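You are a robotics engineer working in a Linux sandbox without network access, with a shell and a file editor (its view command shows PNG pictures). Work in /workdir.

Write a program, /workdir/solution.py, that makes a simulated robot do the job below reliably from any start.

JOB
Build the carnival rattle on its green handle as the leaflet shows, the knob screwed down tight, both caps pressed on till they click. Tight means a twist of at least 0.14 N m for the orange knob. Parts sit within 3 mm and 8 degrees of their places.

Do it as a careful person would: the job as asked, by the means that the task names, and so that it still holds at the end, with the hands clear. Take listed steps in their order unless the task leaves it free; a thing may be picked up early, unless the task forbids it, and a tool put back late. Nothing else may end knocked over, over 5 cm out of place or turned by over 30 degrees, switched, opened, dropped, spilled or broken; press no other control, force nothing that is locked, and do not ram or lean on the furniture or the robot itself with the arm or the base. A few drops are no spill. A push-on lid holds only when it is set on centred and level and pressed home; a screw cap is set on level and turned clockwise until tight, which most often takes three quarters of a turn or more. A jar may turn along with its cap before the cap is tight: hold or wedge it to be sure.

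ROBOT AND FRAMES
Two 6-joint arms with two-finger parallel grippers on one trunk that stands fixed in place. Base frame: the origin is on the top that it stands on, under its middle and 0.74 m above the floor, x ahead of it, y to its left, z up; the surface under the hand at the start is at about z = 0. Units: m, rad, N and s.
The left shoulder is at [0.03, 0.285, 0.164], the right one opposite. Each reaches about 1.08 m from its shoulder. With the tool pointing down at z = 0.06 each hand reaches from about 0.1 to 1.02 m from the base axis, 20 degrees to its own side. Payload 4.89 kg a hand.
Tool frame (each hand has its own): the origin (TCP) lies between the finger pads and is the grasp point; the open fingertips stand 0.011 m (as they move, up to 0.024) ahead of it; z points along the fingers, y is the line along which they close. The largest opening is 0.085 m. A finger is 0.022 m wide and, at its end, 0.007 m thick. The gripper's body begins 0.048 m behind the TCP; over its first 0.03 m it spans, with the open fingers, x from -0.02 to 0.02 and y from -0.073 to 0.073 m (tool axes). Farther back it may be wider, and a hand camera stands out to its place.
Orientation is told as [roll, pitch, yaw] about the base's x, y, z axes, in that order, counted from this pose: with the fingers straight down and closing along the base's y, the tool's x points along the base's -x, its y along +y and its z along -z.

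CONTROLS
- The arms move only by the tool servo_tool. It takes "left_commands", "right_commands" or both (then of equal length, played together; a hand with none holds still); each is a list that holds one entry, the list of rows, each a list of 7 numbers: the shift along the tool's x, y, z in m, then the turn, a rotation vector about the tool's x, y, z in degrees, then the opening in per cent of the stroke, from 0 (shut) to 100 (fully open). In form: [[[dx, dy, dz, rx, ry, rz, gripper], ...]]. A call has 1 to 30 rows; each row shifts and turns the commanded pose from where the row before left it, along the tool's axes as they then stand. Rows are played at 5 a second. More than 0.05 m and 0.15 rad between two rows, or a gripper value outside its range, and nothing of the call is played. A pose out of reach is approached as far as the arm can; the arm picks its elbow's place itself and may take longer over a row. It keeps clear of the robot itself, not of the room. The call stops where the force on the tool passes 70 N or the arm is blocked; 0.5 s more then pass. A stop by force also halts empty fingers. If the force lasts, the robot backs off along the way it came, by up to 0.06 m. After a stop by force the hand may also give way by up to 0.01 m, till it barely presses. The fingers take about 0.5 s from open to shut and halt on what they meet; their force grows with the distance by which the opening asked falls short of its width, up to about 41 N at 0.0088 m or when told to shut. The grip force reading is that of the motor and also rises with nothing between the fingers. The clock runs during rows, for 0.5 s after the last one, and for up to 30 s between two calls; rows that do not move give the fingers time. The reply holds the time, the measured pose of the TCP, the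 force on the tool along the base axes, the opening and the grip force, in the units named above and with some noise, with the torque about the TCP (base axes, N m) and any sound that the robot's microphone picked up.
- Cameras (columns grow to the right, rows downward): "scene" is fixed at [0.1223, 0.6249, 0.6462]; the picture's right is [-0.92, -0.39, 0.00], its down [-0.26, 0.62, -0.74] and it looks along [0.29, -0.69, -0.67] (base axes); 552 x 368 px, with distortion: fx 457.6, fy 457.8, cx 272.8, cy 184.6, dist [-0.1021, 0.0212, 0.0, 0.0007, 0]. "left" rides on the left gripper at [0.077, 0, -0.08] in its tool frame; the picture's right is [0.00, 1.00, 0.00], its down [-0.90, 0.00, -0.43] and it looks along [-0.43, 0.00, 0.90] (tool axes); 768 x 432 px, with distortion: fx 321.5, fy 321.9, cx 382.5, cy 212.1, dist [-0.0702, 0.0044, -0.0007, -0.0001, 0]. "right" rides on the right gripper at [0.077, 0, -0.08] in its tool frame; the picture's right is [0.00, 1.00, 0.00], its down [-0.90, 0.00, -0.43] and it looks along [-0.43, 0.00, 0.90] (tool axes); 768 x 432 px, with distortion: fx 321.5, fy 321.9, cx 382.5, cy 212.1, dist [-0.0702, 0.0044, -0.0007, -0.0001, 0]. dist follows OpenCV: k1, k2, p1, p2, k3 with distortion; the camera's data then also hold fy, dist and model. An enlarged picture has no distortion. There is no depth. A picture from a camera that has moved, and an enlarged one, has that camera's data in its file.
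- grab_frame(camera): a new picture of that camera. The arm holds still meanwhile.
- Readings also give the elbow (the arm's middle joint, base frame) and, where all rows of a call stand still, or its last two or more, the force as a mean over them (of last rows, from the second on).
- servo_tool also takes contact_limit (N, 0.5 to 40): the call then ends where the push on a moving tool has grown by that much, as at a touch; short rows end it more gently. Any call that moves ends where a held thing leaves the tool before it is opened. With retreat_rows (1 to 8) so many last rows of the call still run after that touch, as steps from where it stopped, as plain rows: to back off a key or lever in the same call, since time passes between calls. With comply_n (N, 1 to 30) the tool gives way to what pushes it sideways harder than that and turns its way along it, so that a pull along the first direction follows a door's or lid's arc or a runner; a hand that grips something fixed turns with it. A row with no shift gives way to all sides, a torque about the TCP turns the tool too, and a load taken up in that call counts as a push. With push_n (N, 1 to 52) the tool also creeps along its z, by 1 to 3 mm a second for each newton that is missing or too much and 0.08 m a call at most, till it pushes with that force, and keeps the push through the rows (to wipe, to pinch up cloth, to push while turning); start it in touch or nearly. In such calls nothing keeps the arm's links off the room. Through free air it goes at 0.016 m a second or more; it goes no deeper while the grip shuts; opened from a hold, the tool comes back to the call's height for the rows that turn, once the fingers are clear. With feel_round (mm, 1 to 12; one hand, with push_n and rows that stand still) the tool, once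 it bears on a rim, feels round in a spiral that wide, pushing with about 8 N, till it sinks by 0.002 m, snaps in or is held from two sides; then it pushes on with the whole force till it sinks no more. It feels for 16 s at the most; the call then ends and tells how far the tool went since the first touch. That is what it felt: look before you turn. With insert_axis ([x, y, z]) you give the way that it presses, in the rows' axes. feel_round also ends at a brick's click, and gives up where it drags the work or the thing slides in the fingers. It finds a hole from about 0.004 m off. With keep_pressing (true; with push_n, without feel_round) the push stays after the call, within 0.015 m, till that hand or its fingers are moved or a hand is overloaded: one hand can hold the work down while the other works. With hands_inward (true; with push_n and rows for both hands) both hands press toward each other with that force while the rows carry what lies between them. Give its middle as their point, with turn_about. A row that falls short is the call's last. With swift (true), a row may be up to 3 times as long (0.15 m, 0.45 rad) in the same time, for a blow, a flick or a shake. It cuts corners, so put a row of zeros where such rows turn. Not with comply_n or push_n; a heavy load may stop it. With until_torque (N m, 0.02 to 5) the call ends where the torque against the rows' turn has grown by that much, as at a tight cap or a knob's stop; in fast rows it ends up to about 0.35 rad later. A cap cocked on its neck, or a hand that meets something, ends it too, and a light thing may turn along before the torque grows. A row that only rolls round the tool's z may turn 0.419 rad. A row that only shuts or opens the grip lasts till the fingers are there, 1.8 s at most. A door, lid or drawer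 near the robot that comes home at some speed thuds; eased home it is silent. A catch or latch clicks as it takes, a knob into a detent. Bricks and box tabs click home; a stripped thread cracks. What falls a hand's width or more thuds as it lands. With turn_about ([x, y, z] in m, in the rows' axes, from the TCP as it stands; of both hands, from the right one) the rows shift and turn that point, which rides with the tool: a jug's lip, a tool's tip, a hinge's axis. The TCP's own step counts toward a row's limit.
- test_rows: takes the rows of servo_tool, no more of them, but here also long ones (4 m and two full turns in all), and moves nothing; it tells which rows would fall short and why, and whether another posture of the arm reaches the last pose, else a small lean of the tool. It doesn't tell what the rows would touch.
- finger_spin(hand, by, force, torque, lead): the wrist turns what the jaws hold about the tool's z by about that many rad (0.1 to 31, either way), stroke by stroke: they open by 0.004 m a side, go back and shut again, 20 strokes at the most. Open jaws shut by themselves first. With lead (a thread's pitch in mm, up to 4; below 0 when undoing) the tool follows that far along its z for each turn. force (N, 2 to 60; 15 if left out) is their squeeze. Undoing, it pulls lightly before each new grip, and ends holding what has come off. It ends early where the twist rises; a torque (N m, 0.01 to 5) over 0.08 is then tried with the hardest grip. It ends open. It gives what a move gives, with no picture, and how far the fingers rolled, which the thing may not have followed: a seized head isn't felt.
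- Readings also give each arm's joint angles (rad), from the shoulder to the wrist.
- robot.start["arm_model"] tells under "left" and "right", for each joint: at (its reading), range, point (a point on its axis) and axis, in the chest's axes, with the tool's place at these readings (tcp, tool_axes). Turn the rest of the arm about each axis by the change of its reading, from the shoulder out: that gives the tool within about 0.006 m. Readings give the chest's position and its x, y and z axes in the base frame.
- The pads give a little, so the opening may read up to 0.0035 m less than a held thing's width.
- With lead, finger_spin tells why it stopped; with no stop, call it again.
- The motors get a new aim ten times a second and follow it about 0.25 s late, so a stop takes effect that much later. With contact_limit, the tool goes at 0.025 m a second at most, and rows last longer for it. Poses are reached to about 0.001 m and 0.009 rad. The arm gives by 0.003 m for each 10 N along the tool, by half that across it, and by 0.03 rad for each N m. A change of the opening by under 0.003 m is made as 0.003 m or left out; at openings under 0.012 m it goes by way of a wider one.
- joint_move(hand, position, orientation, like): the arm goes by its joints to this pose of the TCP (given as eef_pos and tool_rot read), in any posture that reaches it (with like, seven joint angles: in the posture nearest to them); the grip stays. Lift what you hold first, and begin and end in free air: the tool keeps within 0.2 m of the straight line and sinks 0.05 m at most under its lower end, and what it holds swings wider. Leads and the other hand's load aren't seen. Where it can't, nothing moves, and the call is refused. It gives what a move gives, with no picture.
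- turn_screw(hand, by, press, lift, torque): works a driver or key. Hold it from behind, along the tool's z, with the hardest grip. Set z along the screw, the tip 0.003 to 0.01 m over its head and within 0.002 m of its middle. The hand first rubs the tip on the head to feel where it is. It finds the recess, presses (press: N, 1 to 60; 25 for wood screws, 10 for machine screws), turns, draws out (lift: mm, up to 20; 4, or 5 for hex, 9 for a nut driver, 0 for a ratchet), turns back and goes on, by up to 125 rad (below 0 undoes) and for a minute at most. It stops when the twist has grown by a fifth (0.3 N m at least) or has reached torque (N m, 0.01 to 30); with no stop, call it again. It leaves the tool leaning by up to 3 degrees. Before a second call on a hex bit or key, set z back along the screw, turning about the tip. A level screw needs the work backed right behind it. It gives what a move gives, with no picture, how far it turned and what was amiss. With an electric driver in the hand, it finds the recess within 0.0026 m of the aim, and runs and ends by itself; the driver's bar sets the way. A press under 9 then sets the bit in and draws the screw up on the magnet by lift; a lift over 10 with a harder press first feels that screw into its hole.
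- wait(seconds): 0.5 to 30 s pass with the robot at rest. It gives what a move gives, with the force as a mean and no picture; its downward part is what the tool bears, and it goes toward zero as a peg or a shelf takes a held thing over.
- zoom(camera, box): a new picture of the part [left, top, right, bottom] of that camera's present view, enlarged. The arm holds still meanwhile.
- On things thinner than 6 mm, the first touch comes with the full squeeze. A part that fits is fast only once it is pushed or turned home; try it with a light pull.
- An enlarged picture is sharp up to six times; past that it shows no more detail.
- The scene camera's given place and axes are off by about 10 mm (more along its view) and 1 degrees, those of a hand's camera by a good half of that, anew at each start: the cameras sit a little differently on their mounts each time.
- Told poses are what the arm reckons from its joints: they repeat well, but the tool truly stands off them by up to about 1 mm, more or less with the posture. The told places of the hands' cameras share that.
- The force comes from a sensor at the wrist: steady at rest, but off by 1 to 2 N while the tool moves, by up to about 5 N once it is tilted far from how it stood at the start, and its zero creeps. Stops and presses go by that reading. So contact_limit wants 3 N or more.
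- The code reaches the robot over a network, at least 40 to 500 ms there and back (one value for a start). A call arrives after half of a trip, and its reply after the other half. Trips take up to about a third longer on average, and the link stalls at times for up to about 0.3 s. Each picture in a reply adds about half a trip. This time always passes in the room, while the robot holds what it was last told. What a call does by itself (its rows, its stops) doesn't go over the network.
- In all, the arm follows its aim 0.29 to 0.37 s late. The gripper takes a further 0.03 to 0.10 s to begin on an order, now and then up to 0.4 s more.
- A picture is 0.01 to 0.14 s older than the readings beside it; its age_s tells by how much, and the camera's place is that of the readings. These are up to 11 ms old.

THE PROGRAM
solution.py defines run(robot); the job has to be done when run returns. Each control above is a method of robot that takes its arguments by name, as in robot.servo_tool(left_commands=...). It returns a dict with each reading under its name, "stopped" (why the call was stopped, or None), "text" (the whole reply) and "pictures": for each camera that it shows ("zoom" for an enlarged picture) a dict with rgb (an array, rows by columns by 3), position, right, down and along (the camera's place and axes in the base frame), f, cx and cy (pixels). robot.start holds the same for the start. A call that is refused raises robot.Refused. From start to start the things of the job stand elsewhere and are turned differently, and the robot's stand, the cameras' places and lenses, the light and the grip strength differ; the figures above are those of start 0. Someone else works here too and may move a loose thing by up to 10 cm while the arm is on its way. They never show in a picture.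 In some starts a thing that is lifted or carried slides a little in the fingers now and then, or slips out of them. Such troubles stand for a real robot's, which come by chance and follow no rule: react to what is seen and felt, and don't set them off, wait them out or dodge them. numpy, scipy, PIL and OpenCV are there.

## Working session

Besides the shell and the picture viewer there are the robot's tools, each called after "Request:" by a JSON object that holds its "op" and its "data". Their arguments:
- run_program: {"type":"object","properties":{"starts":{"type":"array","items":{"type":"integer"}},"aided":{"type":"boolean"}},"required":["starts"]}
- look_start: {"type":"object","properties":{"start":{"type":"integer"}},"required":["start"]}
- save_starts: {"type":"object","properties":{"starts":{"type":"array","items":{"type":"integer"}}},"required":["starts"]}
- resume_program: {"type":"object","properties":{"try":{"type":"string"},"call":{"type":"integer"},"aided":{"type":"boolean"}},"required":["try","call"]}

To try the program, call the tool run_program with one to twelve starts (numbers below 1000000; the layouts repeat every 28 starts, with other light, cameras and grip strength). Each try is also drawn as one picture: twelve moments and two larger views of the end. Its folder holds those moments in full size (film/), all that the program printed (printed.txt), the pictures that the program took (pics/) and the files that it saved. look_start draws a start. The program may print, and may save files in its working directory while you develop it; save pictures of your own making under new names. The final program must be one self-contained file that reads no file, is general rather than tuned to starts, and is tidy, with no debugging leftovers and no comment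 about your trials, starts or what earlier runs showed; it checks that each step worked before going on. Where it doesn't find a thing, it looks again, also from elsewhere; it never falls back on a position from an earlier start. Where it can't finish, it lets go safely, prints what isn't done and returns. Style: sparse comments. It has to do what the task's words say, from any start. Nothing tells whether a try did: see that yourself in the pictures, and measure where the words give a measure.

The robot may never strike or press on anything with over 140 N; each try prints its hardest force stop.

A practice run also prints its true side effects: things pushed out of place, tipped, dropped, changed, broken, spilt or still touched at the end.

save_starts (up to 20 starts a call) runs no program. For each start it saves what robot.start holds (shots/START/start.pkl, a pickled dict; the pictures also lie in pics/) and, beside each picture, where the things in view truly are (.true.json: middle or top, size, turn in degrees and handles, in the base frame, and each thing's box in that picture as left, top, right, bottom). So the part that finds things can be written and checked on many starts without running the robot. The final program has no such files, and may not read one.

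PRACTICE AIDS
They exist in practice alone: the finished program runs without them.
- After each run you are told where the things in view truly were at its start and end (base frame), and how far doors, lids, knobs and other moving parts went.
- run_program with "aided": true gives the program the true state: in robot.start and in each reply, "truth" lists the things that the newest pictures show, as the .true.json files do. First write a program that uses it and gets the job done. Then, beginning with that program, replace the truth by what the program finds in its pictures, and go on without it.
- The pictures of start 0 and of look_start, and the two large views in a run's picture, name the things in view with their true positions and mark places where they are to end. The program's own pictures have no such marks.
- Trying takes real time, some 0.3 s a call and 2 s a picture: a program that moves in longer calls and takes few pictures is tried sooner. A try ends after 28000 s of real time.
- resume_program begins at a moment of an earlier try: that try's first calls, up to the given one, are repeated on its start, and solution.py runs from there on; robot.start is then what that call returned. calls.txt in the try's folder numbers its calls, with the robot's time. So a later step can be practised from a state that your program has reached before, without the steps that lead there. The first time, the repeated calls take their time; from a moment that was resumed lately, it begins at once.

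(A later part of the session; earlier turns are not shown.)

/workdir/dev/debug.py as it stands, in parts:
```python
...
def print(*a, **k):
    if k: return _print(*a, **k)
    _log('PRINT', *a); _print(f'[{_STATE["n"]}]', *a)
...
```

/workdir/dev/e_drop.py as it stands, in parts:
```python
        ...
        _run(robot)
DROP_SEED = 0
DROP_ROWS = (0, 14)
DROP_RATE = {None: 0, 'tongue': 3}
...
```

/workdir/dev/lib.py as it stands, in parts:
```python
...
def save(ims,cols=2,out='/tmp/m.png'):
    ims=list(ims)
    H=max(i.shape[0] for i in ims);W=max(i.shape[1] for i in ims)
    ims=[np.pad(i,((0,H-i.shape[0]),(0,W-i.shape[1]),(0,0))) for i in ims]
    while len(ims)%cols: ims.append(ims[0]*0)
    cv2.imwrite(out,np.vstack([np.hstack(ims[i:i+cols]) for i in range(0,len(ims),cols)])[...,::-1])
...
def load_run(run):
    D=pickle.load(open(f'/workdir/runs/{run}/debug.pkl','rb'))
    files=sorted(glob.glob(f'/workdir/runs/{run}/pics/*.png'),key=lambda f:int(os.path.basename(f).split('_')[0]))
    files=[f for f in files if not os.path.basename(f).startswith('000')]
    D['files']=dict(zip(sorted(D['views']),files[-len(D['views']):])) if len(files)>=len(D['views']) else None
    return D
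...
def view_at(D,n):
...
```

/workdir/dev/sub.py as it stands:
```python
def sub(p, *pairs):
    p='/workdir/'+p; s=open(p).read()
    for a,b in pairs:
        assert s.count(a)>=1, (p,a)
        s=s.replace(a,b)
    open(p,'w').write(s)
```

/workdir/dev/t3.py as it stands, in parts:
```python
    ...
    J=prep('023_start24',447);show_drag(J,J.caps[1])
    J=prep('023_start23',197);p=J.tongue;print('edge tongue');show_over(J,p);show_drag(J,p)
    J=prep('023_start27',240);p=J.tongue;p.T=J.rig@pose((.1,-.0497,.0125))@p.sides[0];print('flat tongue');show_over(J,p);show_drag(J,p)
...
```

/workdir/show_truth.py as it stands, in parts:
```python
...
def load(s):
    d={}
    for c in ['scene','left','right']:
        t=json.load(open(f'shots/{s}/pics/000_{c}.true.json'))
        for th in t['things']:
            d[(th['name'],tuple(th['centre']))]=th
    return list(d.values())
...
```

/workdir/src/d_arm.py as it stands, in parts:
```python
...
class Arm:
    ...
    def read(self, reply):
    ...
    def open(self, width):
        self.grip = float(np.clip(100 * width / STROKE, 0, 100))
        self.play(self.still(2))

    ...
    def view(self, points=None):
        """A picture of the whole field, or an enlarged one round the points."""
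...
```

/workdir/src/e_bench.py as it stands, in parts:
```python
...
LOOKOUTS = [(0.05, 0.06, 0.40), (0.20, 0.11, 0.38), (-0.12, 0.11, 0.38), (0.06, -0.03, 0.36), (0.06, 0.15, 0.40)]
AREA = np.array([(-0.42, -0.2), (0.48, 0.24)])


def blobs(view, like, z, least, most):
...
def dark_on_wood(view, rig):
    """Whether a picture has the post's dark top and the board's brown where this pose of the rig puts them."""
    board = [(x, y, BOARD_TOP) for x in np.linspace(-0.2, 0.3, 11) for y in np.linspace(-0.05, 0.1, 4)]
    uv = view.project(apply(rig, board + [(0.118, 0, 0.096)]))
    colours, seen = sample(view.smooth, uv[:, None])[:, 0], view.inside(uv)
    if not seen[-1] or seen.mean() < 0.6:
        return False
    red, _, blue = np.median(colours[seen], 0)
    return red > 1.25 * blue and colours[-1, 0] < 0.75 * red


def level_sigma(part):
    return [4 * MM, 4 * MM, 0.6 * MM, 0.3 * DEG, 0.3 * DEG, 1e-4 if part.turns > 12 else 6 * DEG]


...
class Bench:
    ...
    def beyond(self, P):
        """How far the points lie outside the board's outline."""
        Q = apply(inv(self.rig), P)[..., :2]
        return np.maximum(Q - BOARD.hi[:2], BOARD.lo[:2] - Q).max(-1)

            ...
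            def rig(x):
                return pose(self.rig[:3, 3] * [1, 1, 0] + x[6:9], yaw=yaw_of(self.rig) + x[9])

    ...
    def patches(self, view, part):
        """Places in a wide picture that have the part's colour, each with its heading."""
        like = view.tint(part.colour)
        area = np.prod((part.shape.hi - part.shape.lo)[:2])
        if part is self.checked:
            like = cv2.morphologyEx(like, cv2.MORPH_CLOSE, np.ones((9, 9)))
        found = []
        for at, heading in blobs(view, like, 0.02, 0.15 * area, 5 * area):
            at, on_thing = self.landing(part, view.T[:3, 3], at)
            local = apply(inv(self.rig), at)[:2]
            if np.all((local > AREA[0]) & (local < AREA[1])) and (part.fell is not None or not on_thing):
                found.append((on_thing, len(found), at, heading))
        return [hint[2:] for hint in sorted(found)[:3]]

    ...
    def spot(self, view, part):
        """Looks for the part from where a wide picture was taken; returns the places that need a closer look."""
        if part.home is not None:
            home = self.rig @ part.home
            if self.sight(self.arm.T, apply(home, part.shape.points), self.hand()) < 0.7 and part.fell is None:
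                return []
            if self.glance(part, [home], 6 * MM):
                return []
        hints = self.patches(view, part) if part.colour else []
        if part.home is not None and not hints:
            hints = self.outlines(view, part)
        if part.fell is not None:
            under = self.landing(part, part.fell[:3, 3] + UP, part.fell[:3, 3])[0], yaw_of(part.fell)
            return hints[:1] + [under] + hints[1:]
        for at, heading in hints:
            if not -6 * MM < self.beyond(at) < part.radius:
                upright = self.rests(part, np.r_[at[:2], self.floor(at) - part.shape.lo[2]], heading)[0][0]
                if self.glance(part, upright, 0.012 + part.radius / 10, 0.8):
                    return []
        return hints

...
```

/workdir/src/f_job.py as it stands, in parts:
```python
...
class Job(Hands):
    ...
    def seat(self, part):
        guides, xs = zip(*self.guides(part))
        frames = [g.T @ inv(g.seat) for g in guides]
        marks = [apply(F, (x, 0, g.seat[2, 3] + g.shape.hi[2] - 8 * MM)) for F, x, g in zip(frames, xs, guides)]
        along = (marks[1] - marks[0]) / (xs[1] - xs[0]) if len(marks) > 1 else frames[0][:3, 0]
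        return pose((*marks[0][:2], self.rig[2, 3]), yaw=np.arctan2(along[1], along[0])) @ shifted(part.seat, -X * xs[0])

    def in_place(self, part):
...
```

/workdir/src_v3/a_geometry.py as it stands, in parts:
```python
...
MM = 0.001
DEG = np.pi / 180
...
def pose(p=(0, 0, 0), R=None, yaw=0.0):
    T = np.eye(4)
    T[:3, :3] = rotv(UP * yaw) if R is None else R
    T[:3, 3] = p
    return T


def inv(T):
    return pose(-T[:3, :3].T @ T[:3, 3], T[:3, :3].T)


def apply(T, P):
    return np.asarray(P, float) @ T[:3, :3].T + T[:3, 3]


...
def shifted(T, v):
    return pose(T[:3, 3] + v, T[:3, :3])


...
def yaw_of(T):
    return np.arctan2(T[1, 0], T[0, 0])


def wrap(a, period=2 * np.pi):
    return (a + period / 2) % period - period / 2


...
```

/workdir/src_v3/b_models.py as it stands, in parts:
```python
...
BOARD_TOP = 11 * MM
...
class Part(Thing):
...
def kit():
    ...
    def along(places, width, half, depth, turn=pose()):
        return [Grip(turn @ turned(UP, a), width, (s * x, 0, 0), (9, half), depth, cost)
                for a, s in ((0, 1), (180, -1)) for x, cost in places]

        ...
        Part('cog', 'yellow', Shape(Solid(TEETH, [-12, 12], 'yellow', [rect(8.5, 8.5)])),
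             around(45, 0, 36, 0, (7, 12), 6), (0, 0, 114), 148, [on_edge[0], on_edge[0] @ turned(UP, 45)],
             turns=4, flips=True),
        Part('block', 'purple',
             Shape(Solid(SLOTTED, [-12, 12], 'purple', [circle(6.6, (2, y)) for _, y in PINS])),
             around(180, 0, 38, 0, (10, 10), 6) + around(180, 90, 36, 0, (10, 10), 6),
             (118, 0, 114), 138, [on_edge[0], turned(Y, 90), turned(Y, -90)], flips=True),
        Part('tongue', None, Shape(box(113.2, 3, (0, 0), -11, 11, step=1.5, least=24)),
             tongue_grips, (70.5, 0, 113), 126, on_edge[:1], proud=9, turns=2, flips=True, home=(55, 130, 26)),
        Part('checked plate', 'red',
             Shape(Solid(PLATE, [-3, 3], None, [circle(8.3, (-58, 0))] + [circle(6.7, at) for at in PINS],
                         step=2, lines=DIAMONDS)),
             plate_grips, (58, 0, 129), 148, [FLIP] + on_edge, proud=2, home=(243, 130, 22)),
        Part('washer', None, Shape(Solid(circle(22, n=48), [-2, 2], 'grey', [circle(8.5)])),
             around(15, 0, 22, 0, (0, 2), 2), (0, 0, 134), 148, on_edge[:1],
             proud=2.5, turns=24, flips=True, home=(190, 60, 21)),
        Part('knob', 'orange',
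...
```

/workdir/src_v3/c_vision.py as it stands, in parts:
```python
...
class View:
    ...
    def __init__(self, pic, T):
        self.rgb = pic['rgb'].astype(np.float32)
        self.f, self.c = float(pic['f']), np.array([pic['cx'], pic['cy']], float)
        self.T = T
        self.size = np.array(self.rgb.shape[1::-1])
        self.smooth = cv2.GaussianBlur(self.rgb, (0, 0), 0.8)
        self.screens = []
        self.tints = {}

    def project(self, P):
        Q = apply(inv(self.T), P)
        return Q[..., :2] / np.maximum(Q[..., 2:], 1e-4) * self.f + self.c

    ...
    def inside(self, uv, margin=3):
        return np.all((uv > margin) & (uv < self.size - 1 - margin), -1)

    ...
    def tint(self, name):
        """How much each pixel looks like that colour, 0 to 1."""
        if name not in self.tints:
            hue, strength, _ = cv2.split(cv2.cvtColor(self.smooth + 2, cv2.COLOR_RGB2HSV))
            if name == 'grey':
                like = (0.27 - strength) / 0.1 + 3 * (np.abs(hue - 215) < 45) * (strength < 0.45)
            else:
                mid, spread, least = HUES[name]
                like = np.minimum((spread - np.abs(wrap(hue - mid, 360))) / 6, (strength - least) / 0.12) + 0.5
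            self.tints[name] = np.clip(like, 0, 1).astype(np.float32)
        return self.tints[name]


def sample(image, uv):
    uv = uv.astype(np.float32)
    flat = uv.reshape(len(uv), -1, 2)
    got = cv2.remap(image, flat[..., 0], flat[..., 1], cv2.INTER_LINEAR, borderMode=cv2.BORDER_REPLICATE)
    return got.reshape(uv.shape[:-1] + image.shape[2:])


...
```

View /tmp/m.png

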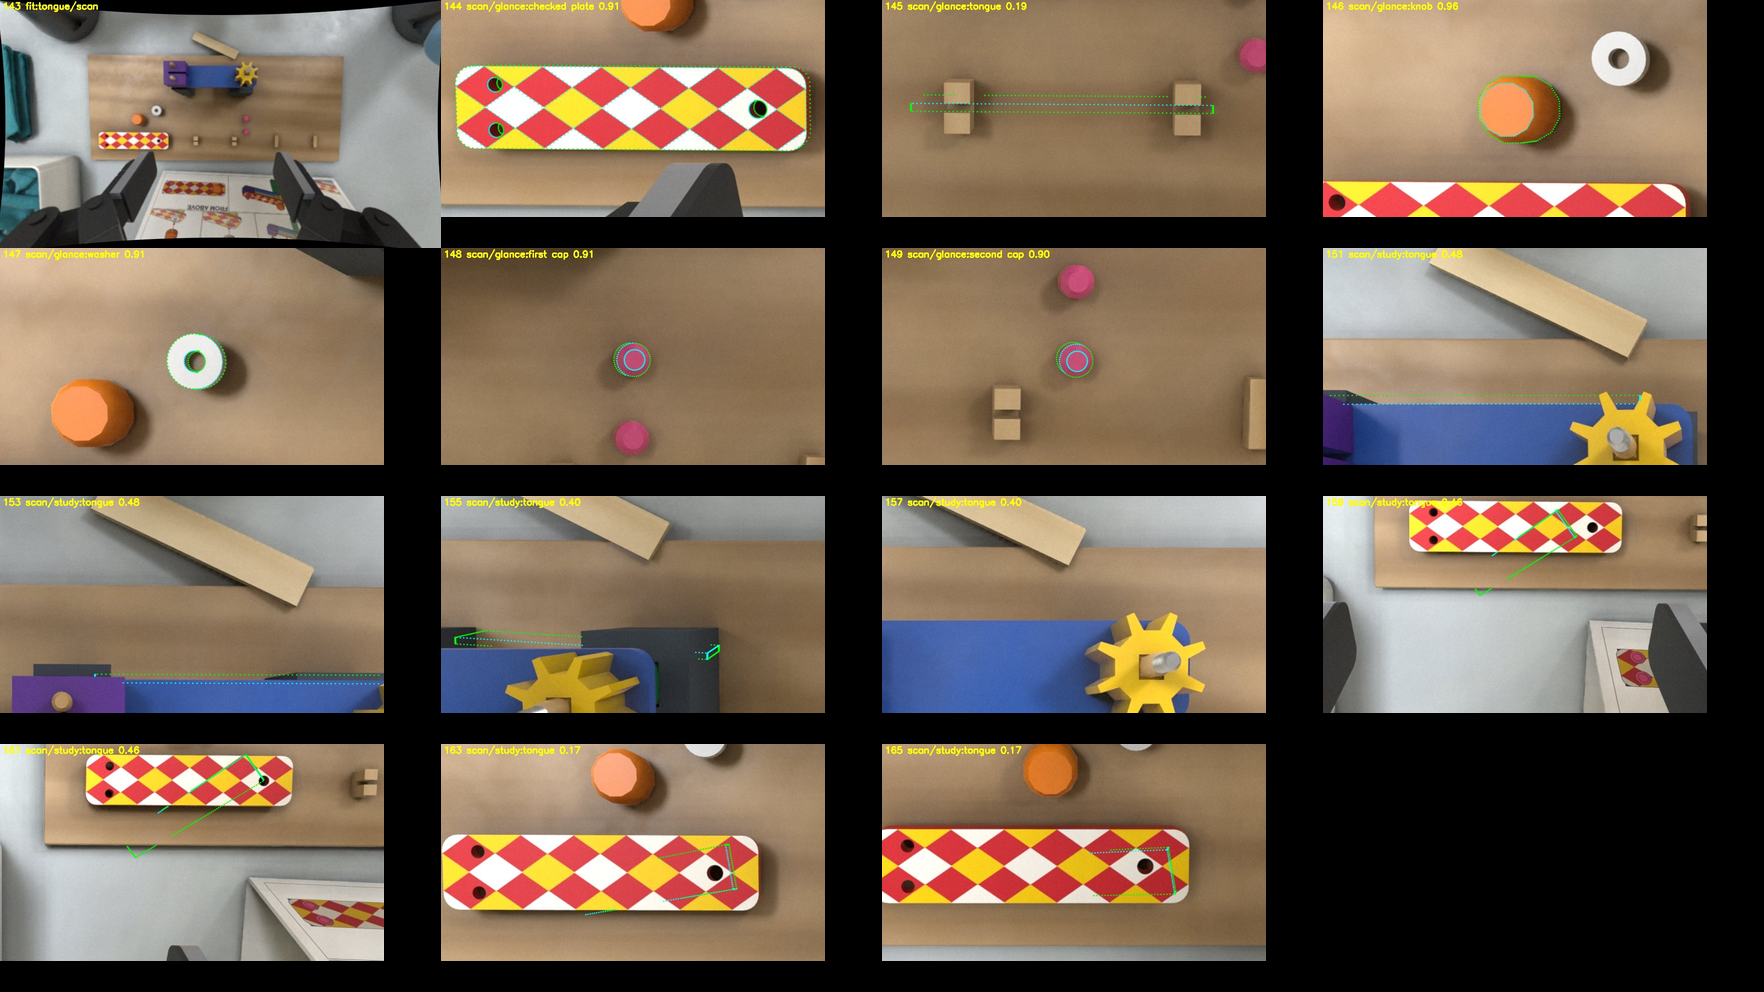

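```bash
cd /workdir && cat > /tmp/t.py <<'E'
exec(open('/workdir/dev/lib.py').read())
cases=[('025_start0',143,(56.16,-93.29,7.6),-26),('025_start0',167,(56.16,-93.29,7.6),-26),('025_start0',188,(56.16,-93.29,7.6),-26),('025_start0',270,(99.6,62.6,12.6),16),('025_start0',505,(27.7,84.8,12.6),84),('025_start7',154,(71.6,82.8,12.7),-6),('025_start7',216,(-69.4,64.2,12.7),14),('025_start7',259,(110.6,70.7,12.7),36),('023_start27',None,(100,-49.7,12.5),0)]
ims=[]
for run,n,at,yaw in cases:
    D=load_run(run)
    if n is None: n=[k for k in sorted(D['views']) if k>198 and 'zoom' not in D['files'][k]][0]
    J,v=view_at(D,n)
    T=J.rig@pose(np.array(at)*MM,yaw=yaw*DEG)
    hsv=cv2.cvtColor(v.smooth+2,cv2.COLOR_RGB2HSV)
    P=apply(T,[(x,y,0.0015) for x in np.linspace(-.05,.05,11) for y in (-.006,0,.006)])
    Q=apply(T,[(x,y,0.0015) for x in np.linspace(-.05,.05,11) for y in (-.018,.018)])
    B=apply(J.rig,[(x,y,0.011) for x in np.linspace(-.2,.3,11) for y in (-.05,0,.05,.1)])
    print(run,n,*[np.median(sample(hsv,v.project(A)[:,None])[:,0],0) for A in (P,Q,B)])
    ims.append(np.clip(v.rgb*1.2,0,255).astype(np.uint8)[:400,130:750])
save(ims,3)
E
python3 /tmp/t.py
```

```text
025_start0 143 [ 37.9    0.32 144.36] [78.22  0.03 99.34] [ 31.86   0.35 114.88]
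025_start0 167 [ 37.29   0.3  136.29] [79.92  0.05 76.46] [ 32.57   0.36 108.94]
025_start0 188 [ 38.06   0.32 140.43] [134.38   0.03  92.63] [ 32.25   0.35 105.4 ]
025_start0 270 [ 41.76   0.32 111.72] [35.48  0.4  81.96] [ 35.61   0.35 108.29]
025_start0 505 [ 43.08   0.31 128.3 ] [35.5   0.39 87.57] [ 35.55   0.36 102.56]
025_start7 154 [ 37.36   0.33 155.92] [ 32.28   0.41 115.3 ] [ 31.75   0.4  118.42]
025_start7 216 [ 38.42   0.36 135.78] [32.92  0.46 96.54] [ 32.72   0.41 112.92]
025_start7 259 [ 37.87   0.36 119.45] [32.97  0.42 86.75] [ 33.     0.41 104.68]
023_start27 200 [ 35.13   0.35 104.7 ] [126.48   0.36  82.06] [ 29.5    0.4  108.89]
```

View /tmp/m.png

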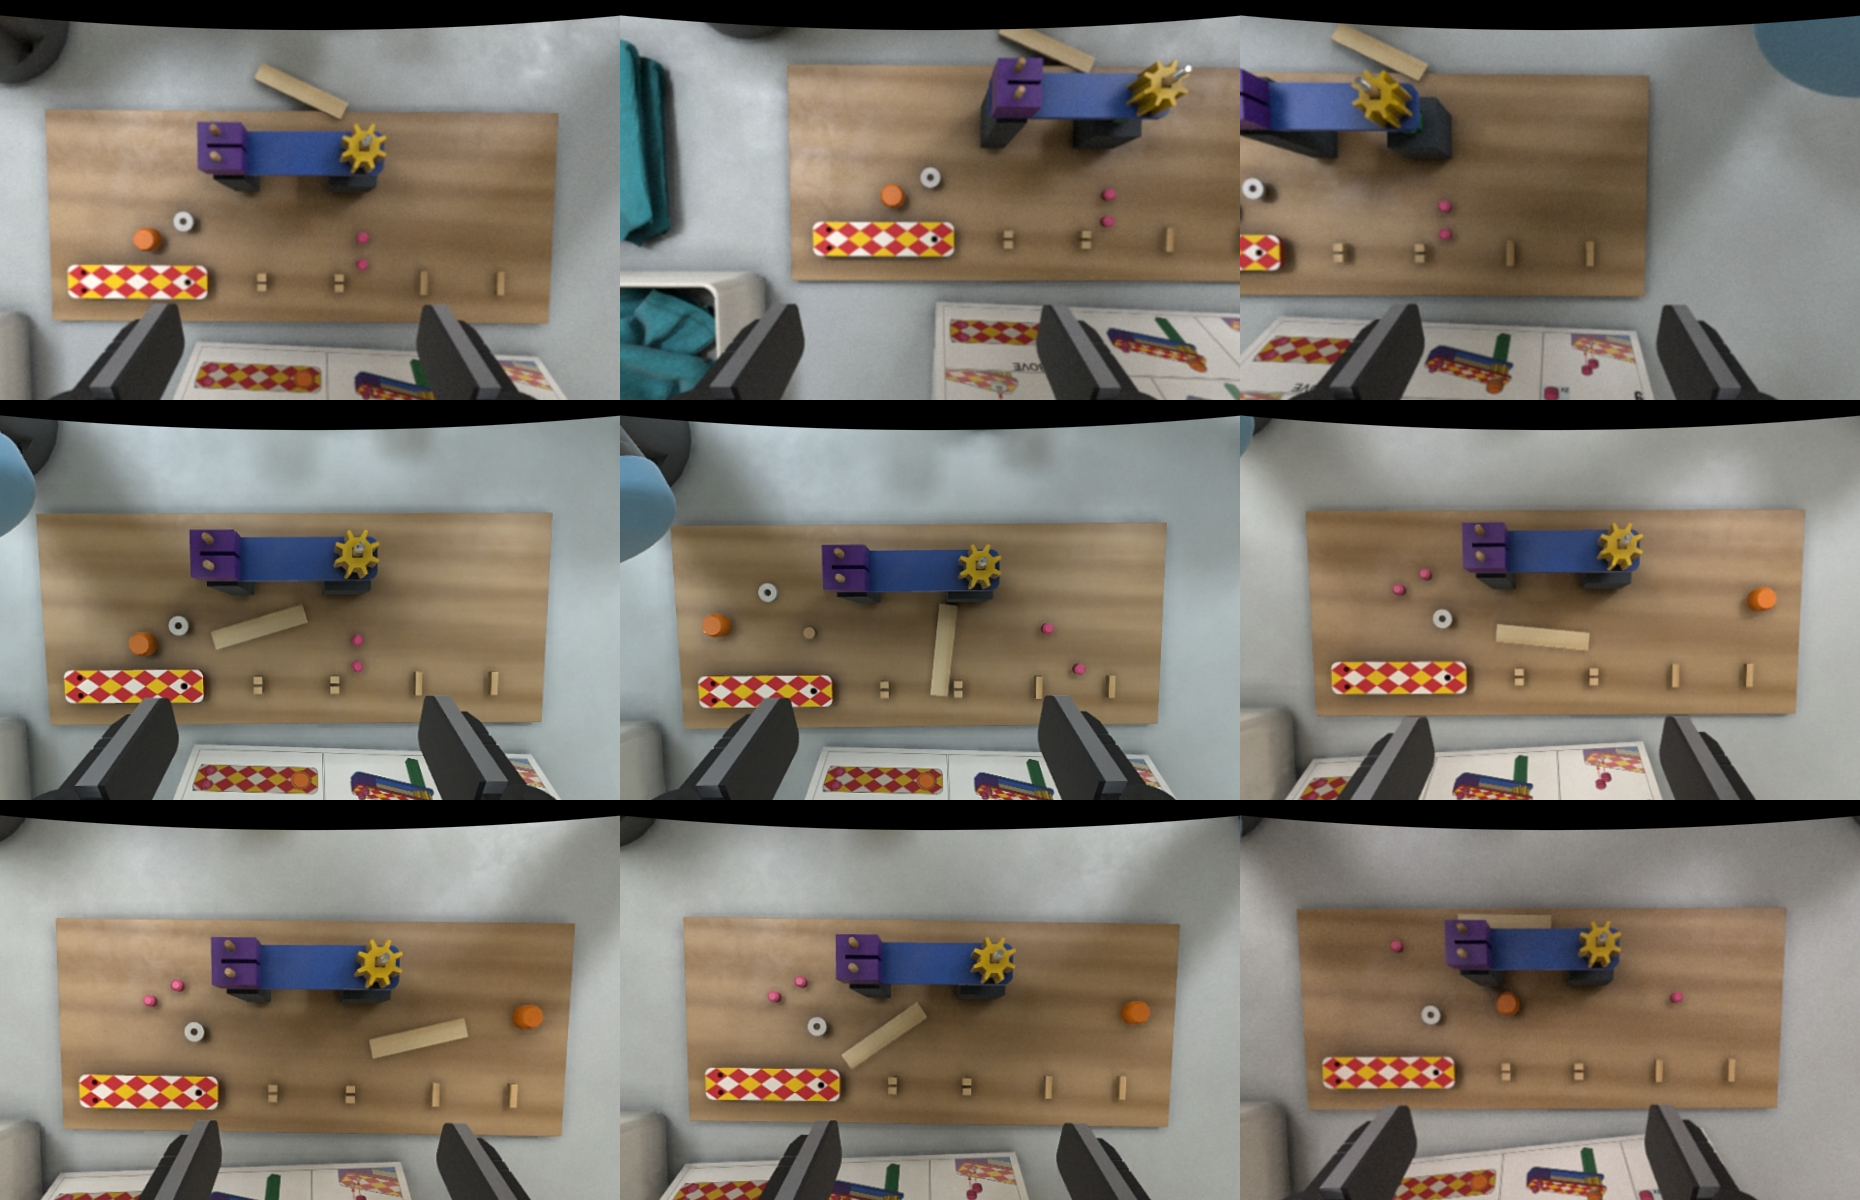

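```bash
cd /workdir && python3 - <<'E'
import sys;sys.path.insert(0,'dev')
from sub import sub
sub('src/c_vision.py',
('''        self.smooth = cv2.GaussianBlur(self.rgb, (0, 0), 0.8)
''','''        self.smooth = cv2.GaussianBlur(self.rgb, (0, 0), 0.8)
        self.hsv = cv2.cvtColor(self.smooth + 2, cv2.COLOR_RGB2HSV)
'''),
("cv2.split(cv2.cvtColor(self.smooth + 2, cv2.COLOR_RGB2HSV))","cv2.split(self.hsv)"))
sub('src/e_bench.py',
('''AREA = np.array([(-0.42, -0.2), (0.48, 0.24)])
''','''AREA = np.array([(-0.42, -0.2), (0.48, 0.24)])
BOARD_SPOTS = [(x, y, BOARD_TOP) for x in np.linspace(-0.2, 0.3, 11) for y in np.linspace(-0.05, 0.1, 4)]
'''),
('''    board = [(x, y, BOARD_TOP) for x in np.linspace(-0.2, 0.3, 11) for y in np.linspace(-0.05, 0.1, 4)]
    uv = view.project(apply(rig, board + [(0.118, 0, 0.096)]))
''','''    uv = view.project(apply(rig, BOARD_SPOTS + [(0.118, 0, 0.096)]))
'''),
('''def level_sigma(part):''','''def pale_wood(view, rig):
    """The pixels that are a little yellower and paler than the board."""
    uv = view.project(apply(rig, BOARD_SPOTS))
    hue, strength, _ = cv2.split(view.hsv - np.median(sample(view.hsv, uv[view.inside(uv), None])[:, 0], 0))
    like = ((np.abs(hue - 7) < 4) & (np.abs(strength + 0.04) < 0.09)).astype(np.uint8)
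    return cv2.morphologyEx(cv2.medianBlur(like, 3), cv2.MORPH_OPEN, np.ones((3, 3)))


def level_sigma(part):'''),
('''        like = view.tint(part.colour)
        area = np.prod((part.shape.hi - part.shape.lo)[:2])
''','''        like = pale_wood(view, self.rig) if part is self.tongue else view.tint(part.colour)
        area = np.prod(np.sort(part.shape.hi - part.shape.lo)[1:])
'''))
E
cat > /tmp/t.py <<'E'
exec(open('/workdir/dev/lib.py').read())
cases=[('025_start0',143),('025_start0',167),('025_start0',188),('025_start0',270),('025_start0',505),('025_start7',154),('025_start7',216),('025_start7',425),('023_start27',200),('023_start23',182),('025_start1',156),('024_start23',165)]
ims=[]
for run,n in cases:
    D=load_run(run)
    n=[k for k in sorted(D['views']) if k>=n-1 and 'zoom' not in D['files'][k]][:1]
    if not n: continue
    J,v=view_at(D,n[0])
    m=pale_wood(v,J.rig)
    print(run,n,[(apply(inv(J.rig),a)*1e3,round(wrap(h-yaw_of(J.rig),np.pi)/DEG)) for a,h in J.patches(v,J.tongue)])
    im=np.clip(v.rgb*1.2,0,255).astype(np.uint8);im[m>0]=(0,255,0)
    ims.append(im[:400,130:750])
save(ims,3)
E
python3 /tmp/t.py
```

```text
025_start0 [143] [(array([ 56.38, -90.31,  13.64]), -25)]
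025_start0 [167] [(array([ 58.65, -89.38,  13.64]), -21)]
025_start0 [188] [(array([ 53.63, -89.92,  13.64]), -25)]
025_start0 [270] [(array([97.55, 62.38, 24.64]), 17)]
025_start0 [505] [(array([27.83, 82.09, 24.64]), 84)]
025_start7 [154] [(array([71.27, 82.63, 24.72]), -6)]
025_start7 [216] [(array([-64.92,  64.73,  24.72]), 13)]
025_start7 [425] []
023_start27 [200] [(array([ 84.71, -51.49,  24.12]), -1)]
023_start23 [182] []
025_start1 [157] []
024_start23 [165] [(array([ 56.58, 131.02,  24.72]), 0)]
```

View /tmp/m.png

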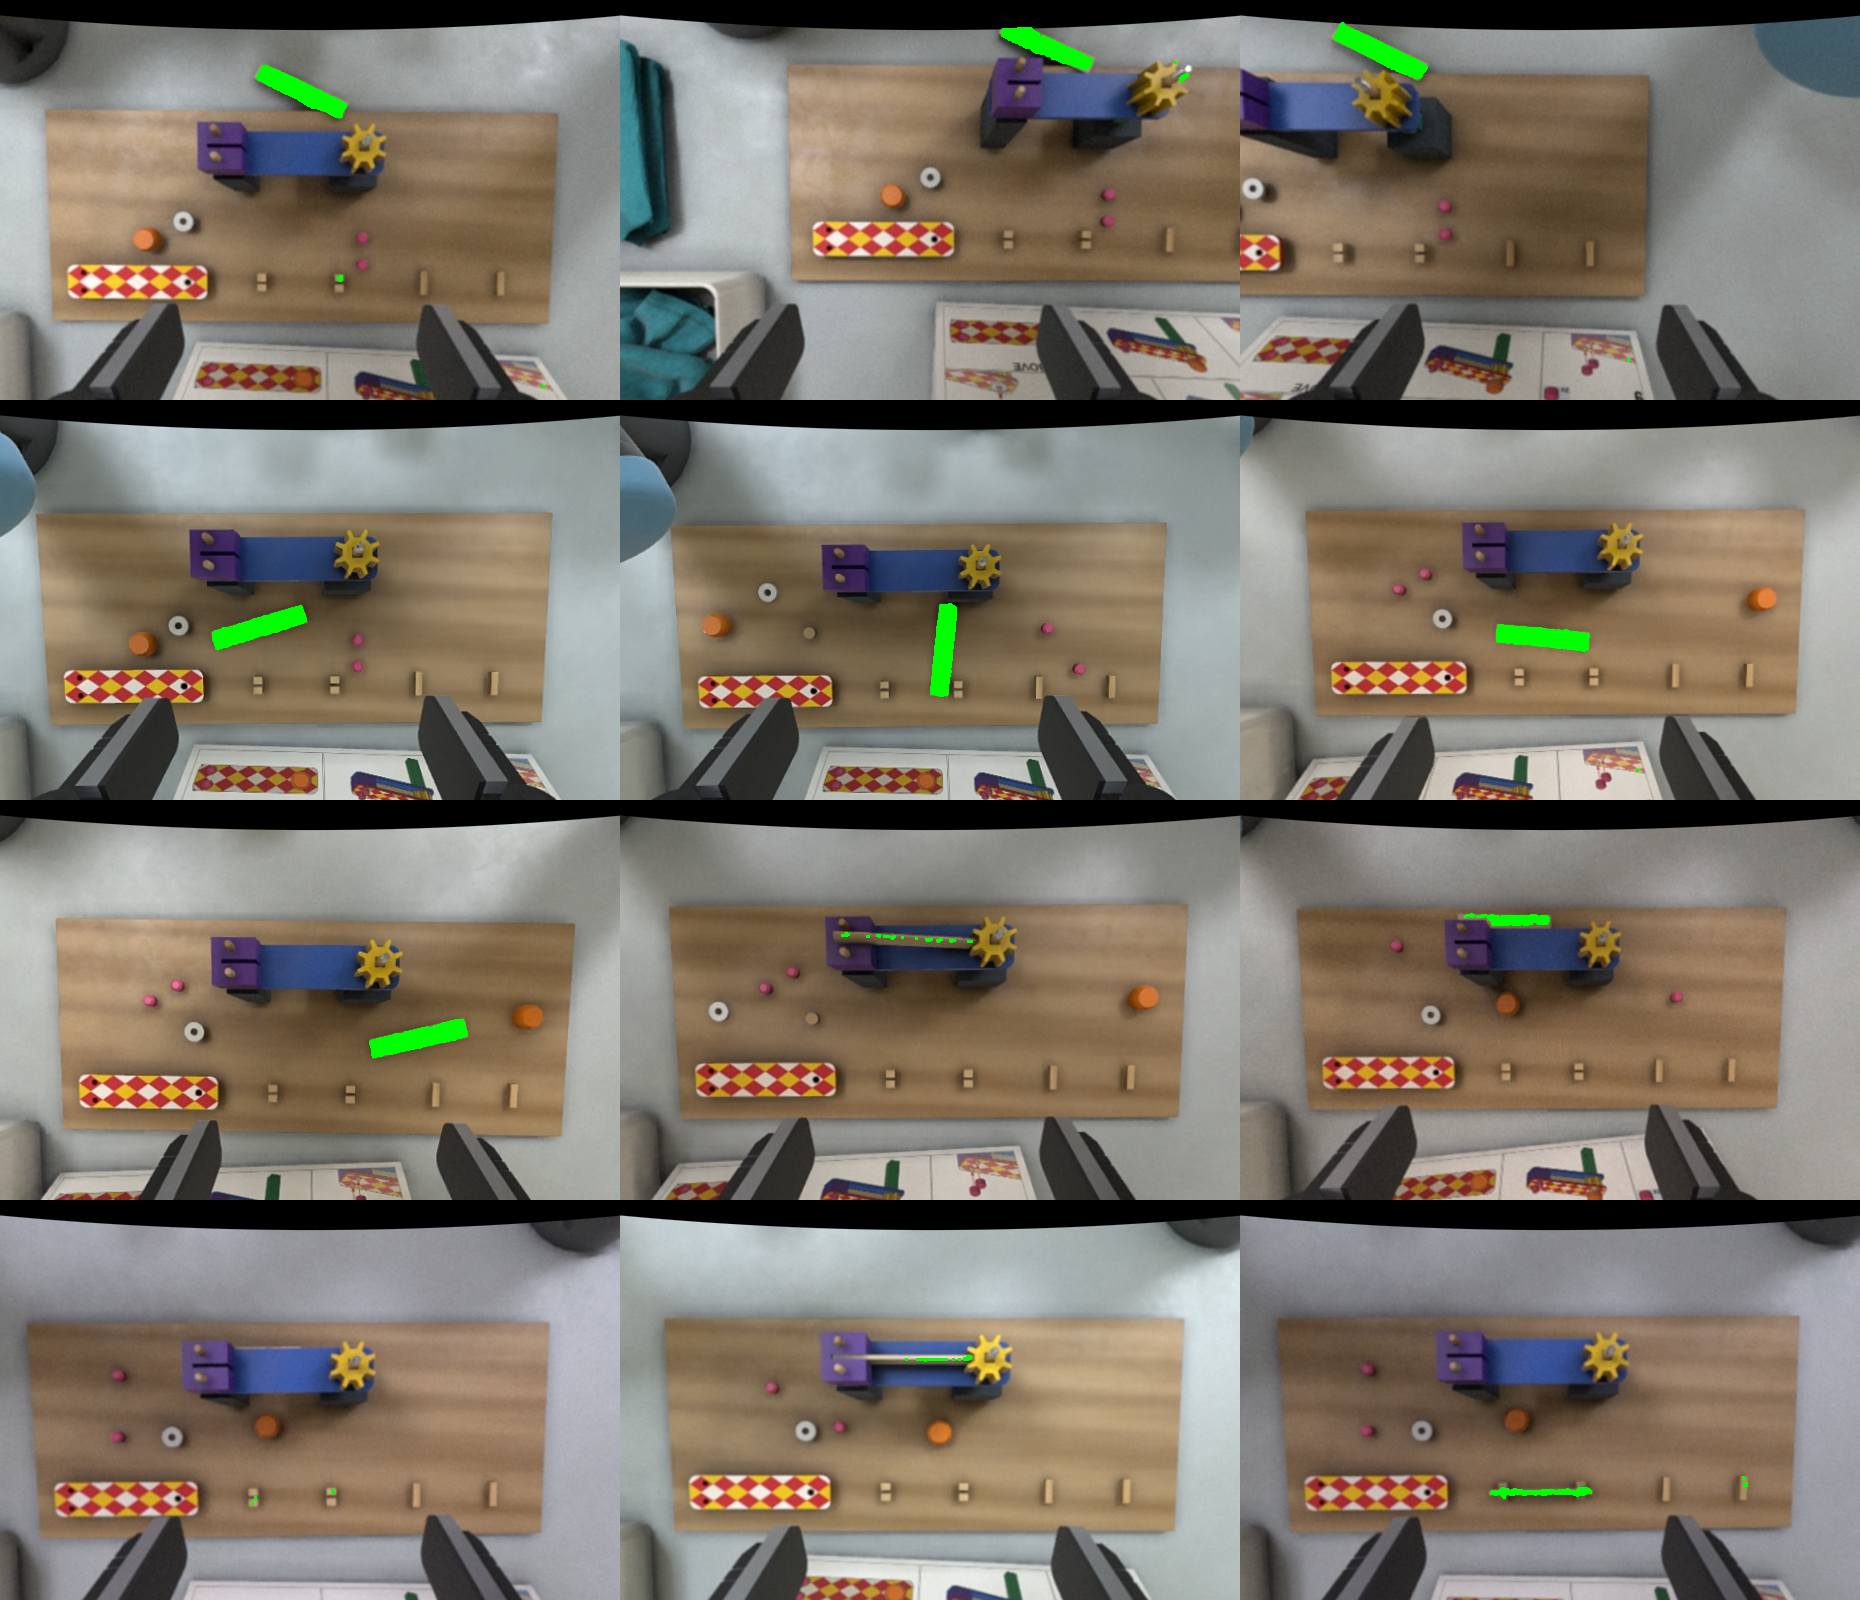

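```bash
cd /workdir && python3 - <<'E'
import json,glob
for f in glob.glob('shots/0/pics/*scene*.true.json')+glob.glob('start0/pics/*true*'):
    d=json.load(open(f)); print(f, type(d), (d.keys() if isinstance(d,dict) else ''))
    for t in (d if isinstance(d,list) else d.get('things',[])):
        if any(k in t['name'] for k in ('tongue','block','cog')): print(t)
E
for r in runs/019* runs/020* runs/022* runs/024*; do echo -n "${r#runs/} "; grep -E "sight_guide:tongue:block [01]|\] study tongue|TROUBLE the tongue did" $r/log.txt | sed -e 's/array//g; s/  */ /g; s/.*sight_guide:tongue:block/B/; s/.*study tongue/T/; s/.*TROUBLE/X/' | cut -c1-42 | tr '\n' ' '; echo; done
```

```text
shots/0/pics/000_scene.true.json <class 'dict'> dict_keys(['time_s', 'things'])
{'name': 'yellow cog', 'centre': [0.288, -0.091, 0.023], 'size': [0.036, 0.036, 0.024], 'yaw': -177.0, 'tilt': 0, 'foot_top_z': [0.011, 0.035], 'box': [319, 178, 338, 198]}
{'name': 'purple slotted block', 'centre': [0.269, 0.228, 0.023], 'size': [0.036, 0.038, 0.024], 'yaw': -84.0, 'tilt': 0, 'foot_top_z': [0.011, 0.035], 'box': [265, 293, 294, 325]}
{'name': 'thin wooden tongue', 'centre': [0.368, -0.07, 0.026], 'size': [0.113, 0.003, 0.022], 'yaw': -90.0, 'tilt': 0, 'foot_top_z': [0.015, 0.038], 'box': [280, 163, 300, 203]}
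019_start0 B 0.91 229 (([119.39, -0.35, 114.85]), ([  X the tongue did not go on B 0.94 312 (([119.87, -0.4 , 114.75]), ([  T (([ 70.75, 0.7 , 113.76]), ([ 1. , 0.2,  
019_start2 B 0.99 407 (([118.09, -1.09, 114.58]), ([- T (([ 69.97, -0.4 , 113.41]), ([-0.1, 0. , 
019_start4 B 0.97 396 (([118.78, 0.51, 114.76]), ([0. T (([ 71.22, 0.79, 113.66]), ([ 2.6, 0.2,  
020_start1 B 0.91 422 (([118.08, 0.49, 115.29]), ([-0 T (([ 70.4 , 0.09, 113.79]), ([-0. , -0.1, 
020_start10 B 0.97 435 (([118.21, -0.1 , 114.65]), ([  T (([ 70.16, 0.71, 113.36]), ([ 0.7, -0.4, 
020_start11 B 0.91 358 (([118.48, 0.07, 114.44]), ([ 0 T (([ 71.24, 0.03, 114.08]), ([ 0.5, 0.3,  
020_start12 B 0.97 440 (([118.75, 0.14, 115.1 ]), ([-0 T (([ 69.53, 0.26, 113.48]), ([-0.5, 0.2,  
020_start13 B 0.98 379 (([118.27, 0.55, 114.87]), ([ 0 T (([ 70.67, 0.5 , 113.72]), ([-0.1, -0.2, 
020_start14 B 0.94 456 (([118.54, 0.04, 115.13]), ([ 0 T (([ 69.99, 0.12, 113.71]), ([-0.4, -0.1, 
020_start3 B 0.99 282 (([118.4 , 0.18, 114.86]), ([-0 T (([ 70.72, 0.57, 112.73]), ([ 0.3, 0.2,  
020_start5 B 0.97 310 (([118. , -0.07, 114.29]), ([ 0 T (([ 70.94, 0.47, 113.89]), ([ 0.5, -0. , 
020_start6 B 0.98 286 (([118.59, 0.16, 114.8 ]), ([ 0 X the tongue did not go on B 0.99 278 (([117.49, -0.24, 114.78]), ([  T (([ 67.88, 0.79, 113.39]), ([ 0.3, -0.7, 
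020_start7 B 0.99 340 (([119.33, 0.63, 114.67]), ([ 0 T (([ 71.27, 0.76, 113.38]), ([-0.2, -0.1, 
020_start8 B 0.94 469 (([118.45, 0.21, 114.78]), ([-0 T (([ 71.15, 0.28, 113.48]), ([ 0.1, -0.2, 
020_start9 B 0.91 411 (([118.85, 0.08, 114.74]), ([0. T (([ 70.8 , -0.34, 113.63]), ([-0. , 0.1, 
022_start15 B 0.83 380 (([117.92, 0.08, 114.84]), ([ 0 T (([ 69.92, 1.06, 113.65]), ([-0.3, 0. ,  
022_start16 B 0.97 467 (([118.67, 0.33, 114.62]), ([ 0 T (([ 70.5 , 0.56, 113.24]), ([-0.1, 0.1,  
022_start17 B 0.97 439 (([117.28, 0.83, 115.3 ]), ([ 0 T (([ 69.5 , 1.14, 113.79]), ([ 0. , -0.1, 
022_start18 B 0.98 346 (([119.43, 0.41, 115.32]), ([ 0 T (([ 72.03, 0.96, 114.09]), ([-0.2, 0.2,  
022_start19 B 0.99 340 (([118.03, -0.57, 115.38]), ([- T (([ 70.28, -0.24, 114.22]), ([ 0.1, -0.  
022_start20 B 0.98 231 (([117.42, 0.76, 114.34]), ([ 0 T (([ 70.42, 0.8 , 112.83]), ([0.1, 0.3, 0 
022_start21 B 0.92 470 (([118.82, -0.1 , 115.08]), ([- T (([ 69.96, 0.41, 113.5 ]), ([ 0.1, 0.1,  
022_start22 B 0.95 283 (([117.92, -0.94, 114.67]), ([  T (([ 70.34, -0.69, 112.89]), ([ 0.5, 0. , 
022_start3 B 0.95 272 (([118.16, 1.06, 114.76]), ([0. T (([ 72.09, 0.67, 114.07]), ([ 0.3, -0.7, 
022_start6 B 0.98 329 (([119.36, -0.59, 115.18]), ([  T (([ 72.13, -0.23, 113.67]), ([-0.4, 0.6, 
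024_start23 B 0.91 365 (([117.63, -0.56, 114.7 ]), ([- T (([ 69.93, -0.11, 114.18]), ([-0.6, 0.3, 
024_start24 B 0.88 327 (([118.74, 0.75, 115.11]), ([-0 T (([ 71.57, 0.28, 113.78]), ([0.3, 0.3, 0 
024_start27 B 0.97 388 (([118.84, 0.19, 114.64]), ([ 0 T (([ 71.43, 0.27, 113.4 ]), ([ 0.1, -0.1, 
```

```bash
cd /workdir && python3 - <<'E'
import sys;sys.path.insert(0,'dev')
from sub import sub
sub('src/f_job.py',
('''        return pose((*marks[0][:2], self.rig[2, 3]), yaw=np.arctan2(along[1], along[0])) @ shifted(part.seat, -X * xs[0])
''','''        fixed = slice(1 if part is self.blue else 2)
        anchor = pose((*np.mean(marks[fixed], 0)[:2], self.rig[2, 3]), yaw=np.arctan2(along[1], along[0]))
        return anchor @ shifted(part.seat, -X * np.mean(xs[fixed]))
'''))
sub('src/b_models.py',("(70.5, 0, 113)","(70.3, 0, 113)"))
sub('src/e_bench.py',
('''        hints = self.patches(view, part) if part.colour else []
        if part.home is not None and not hints:
''','''        hints = [] if part is self.washer else self.patches(view, part)
        if part.home is not None and not hints:
'''),
('''        like = pale_wood(view, self.rig) if part is self.tongue else view.tint(part.colour)
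''','''        like = view.tint(part.colour) if part.colour else pale_wood(view, self.rig)
'''),
('''        for at, heading in hints:
            if not -6 * MM < self.beyond(at) < part.radius:''','''        for at, heading in hints:
            if part is not self.tongue and not -6 * MM < self.beyond(at) < part.radius:'''))
sub('dev/e_drop.py',("DROP_ROWS = (0, 14)","DROP_ROWS = (0, 8)"),("DROP_SEED = 0","DROP_SEED = 1"))
E
python3 dev/build.py --exp dev/e_drop.py
```

```text
1845 lines
```

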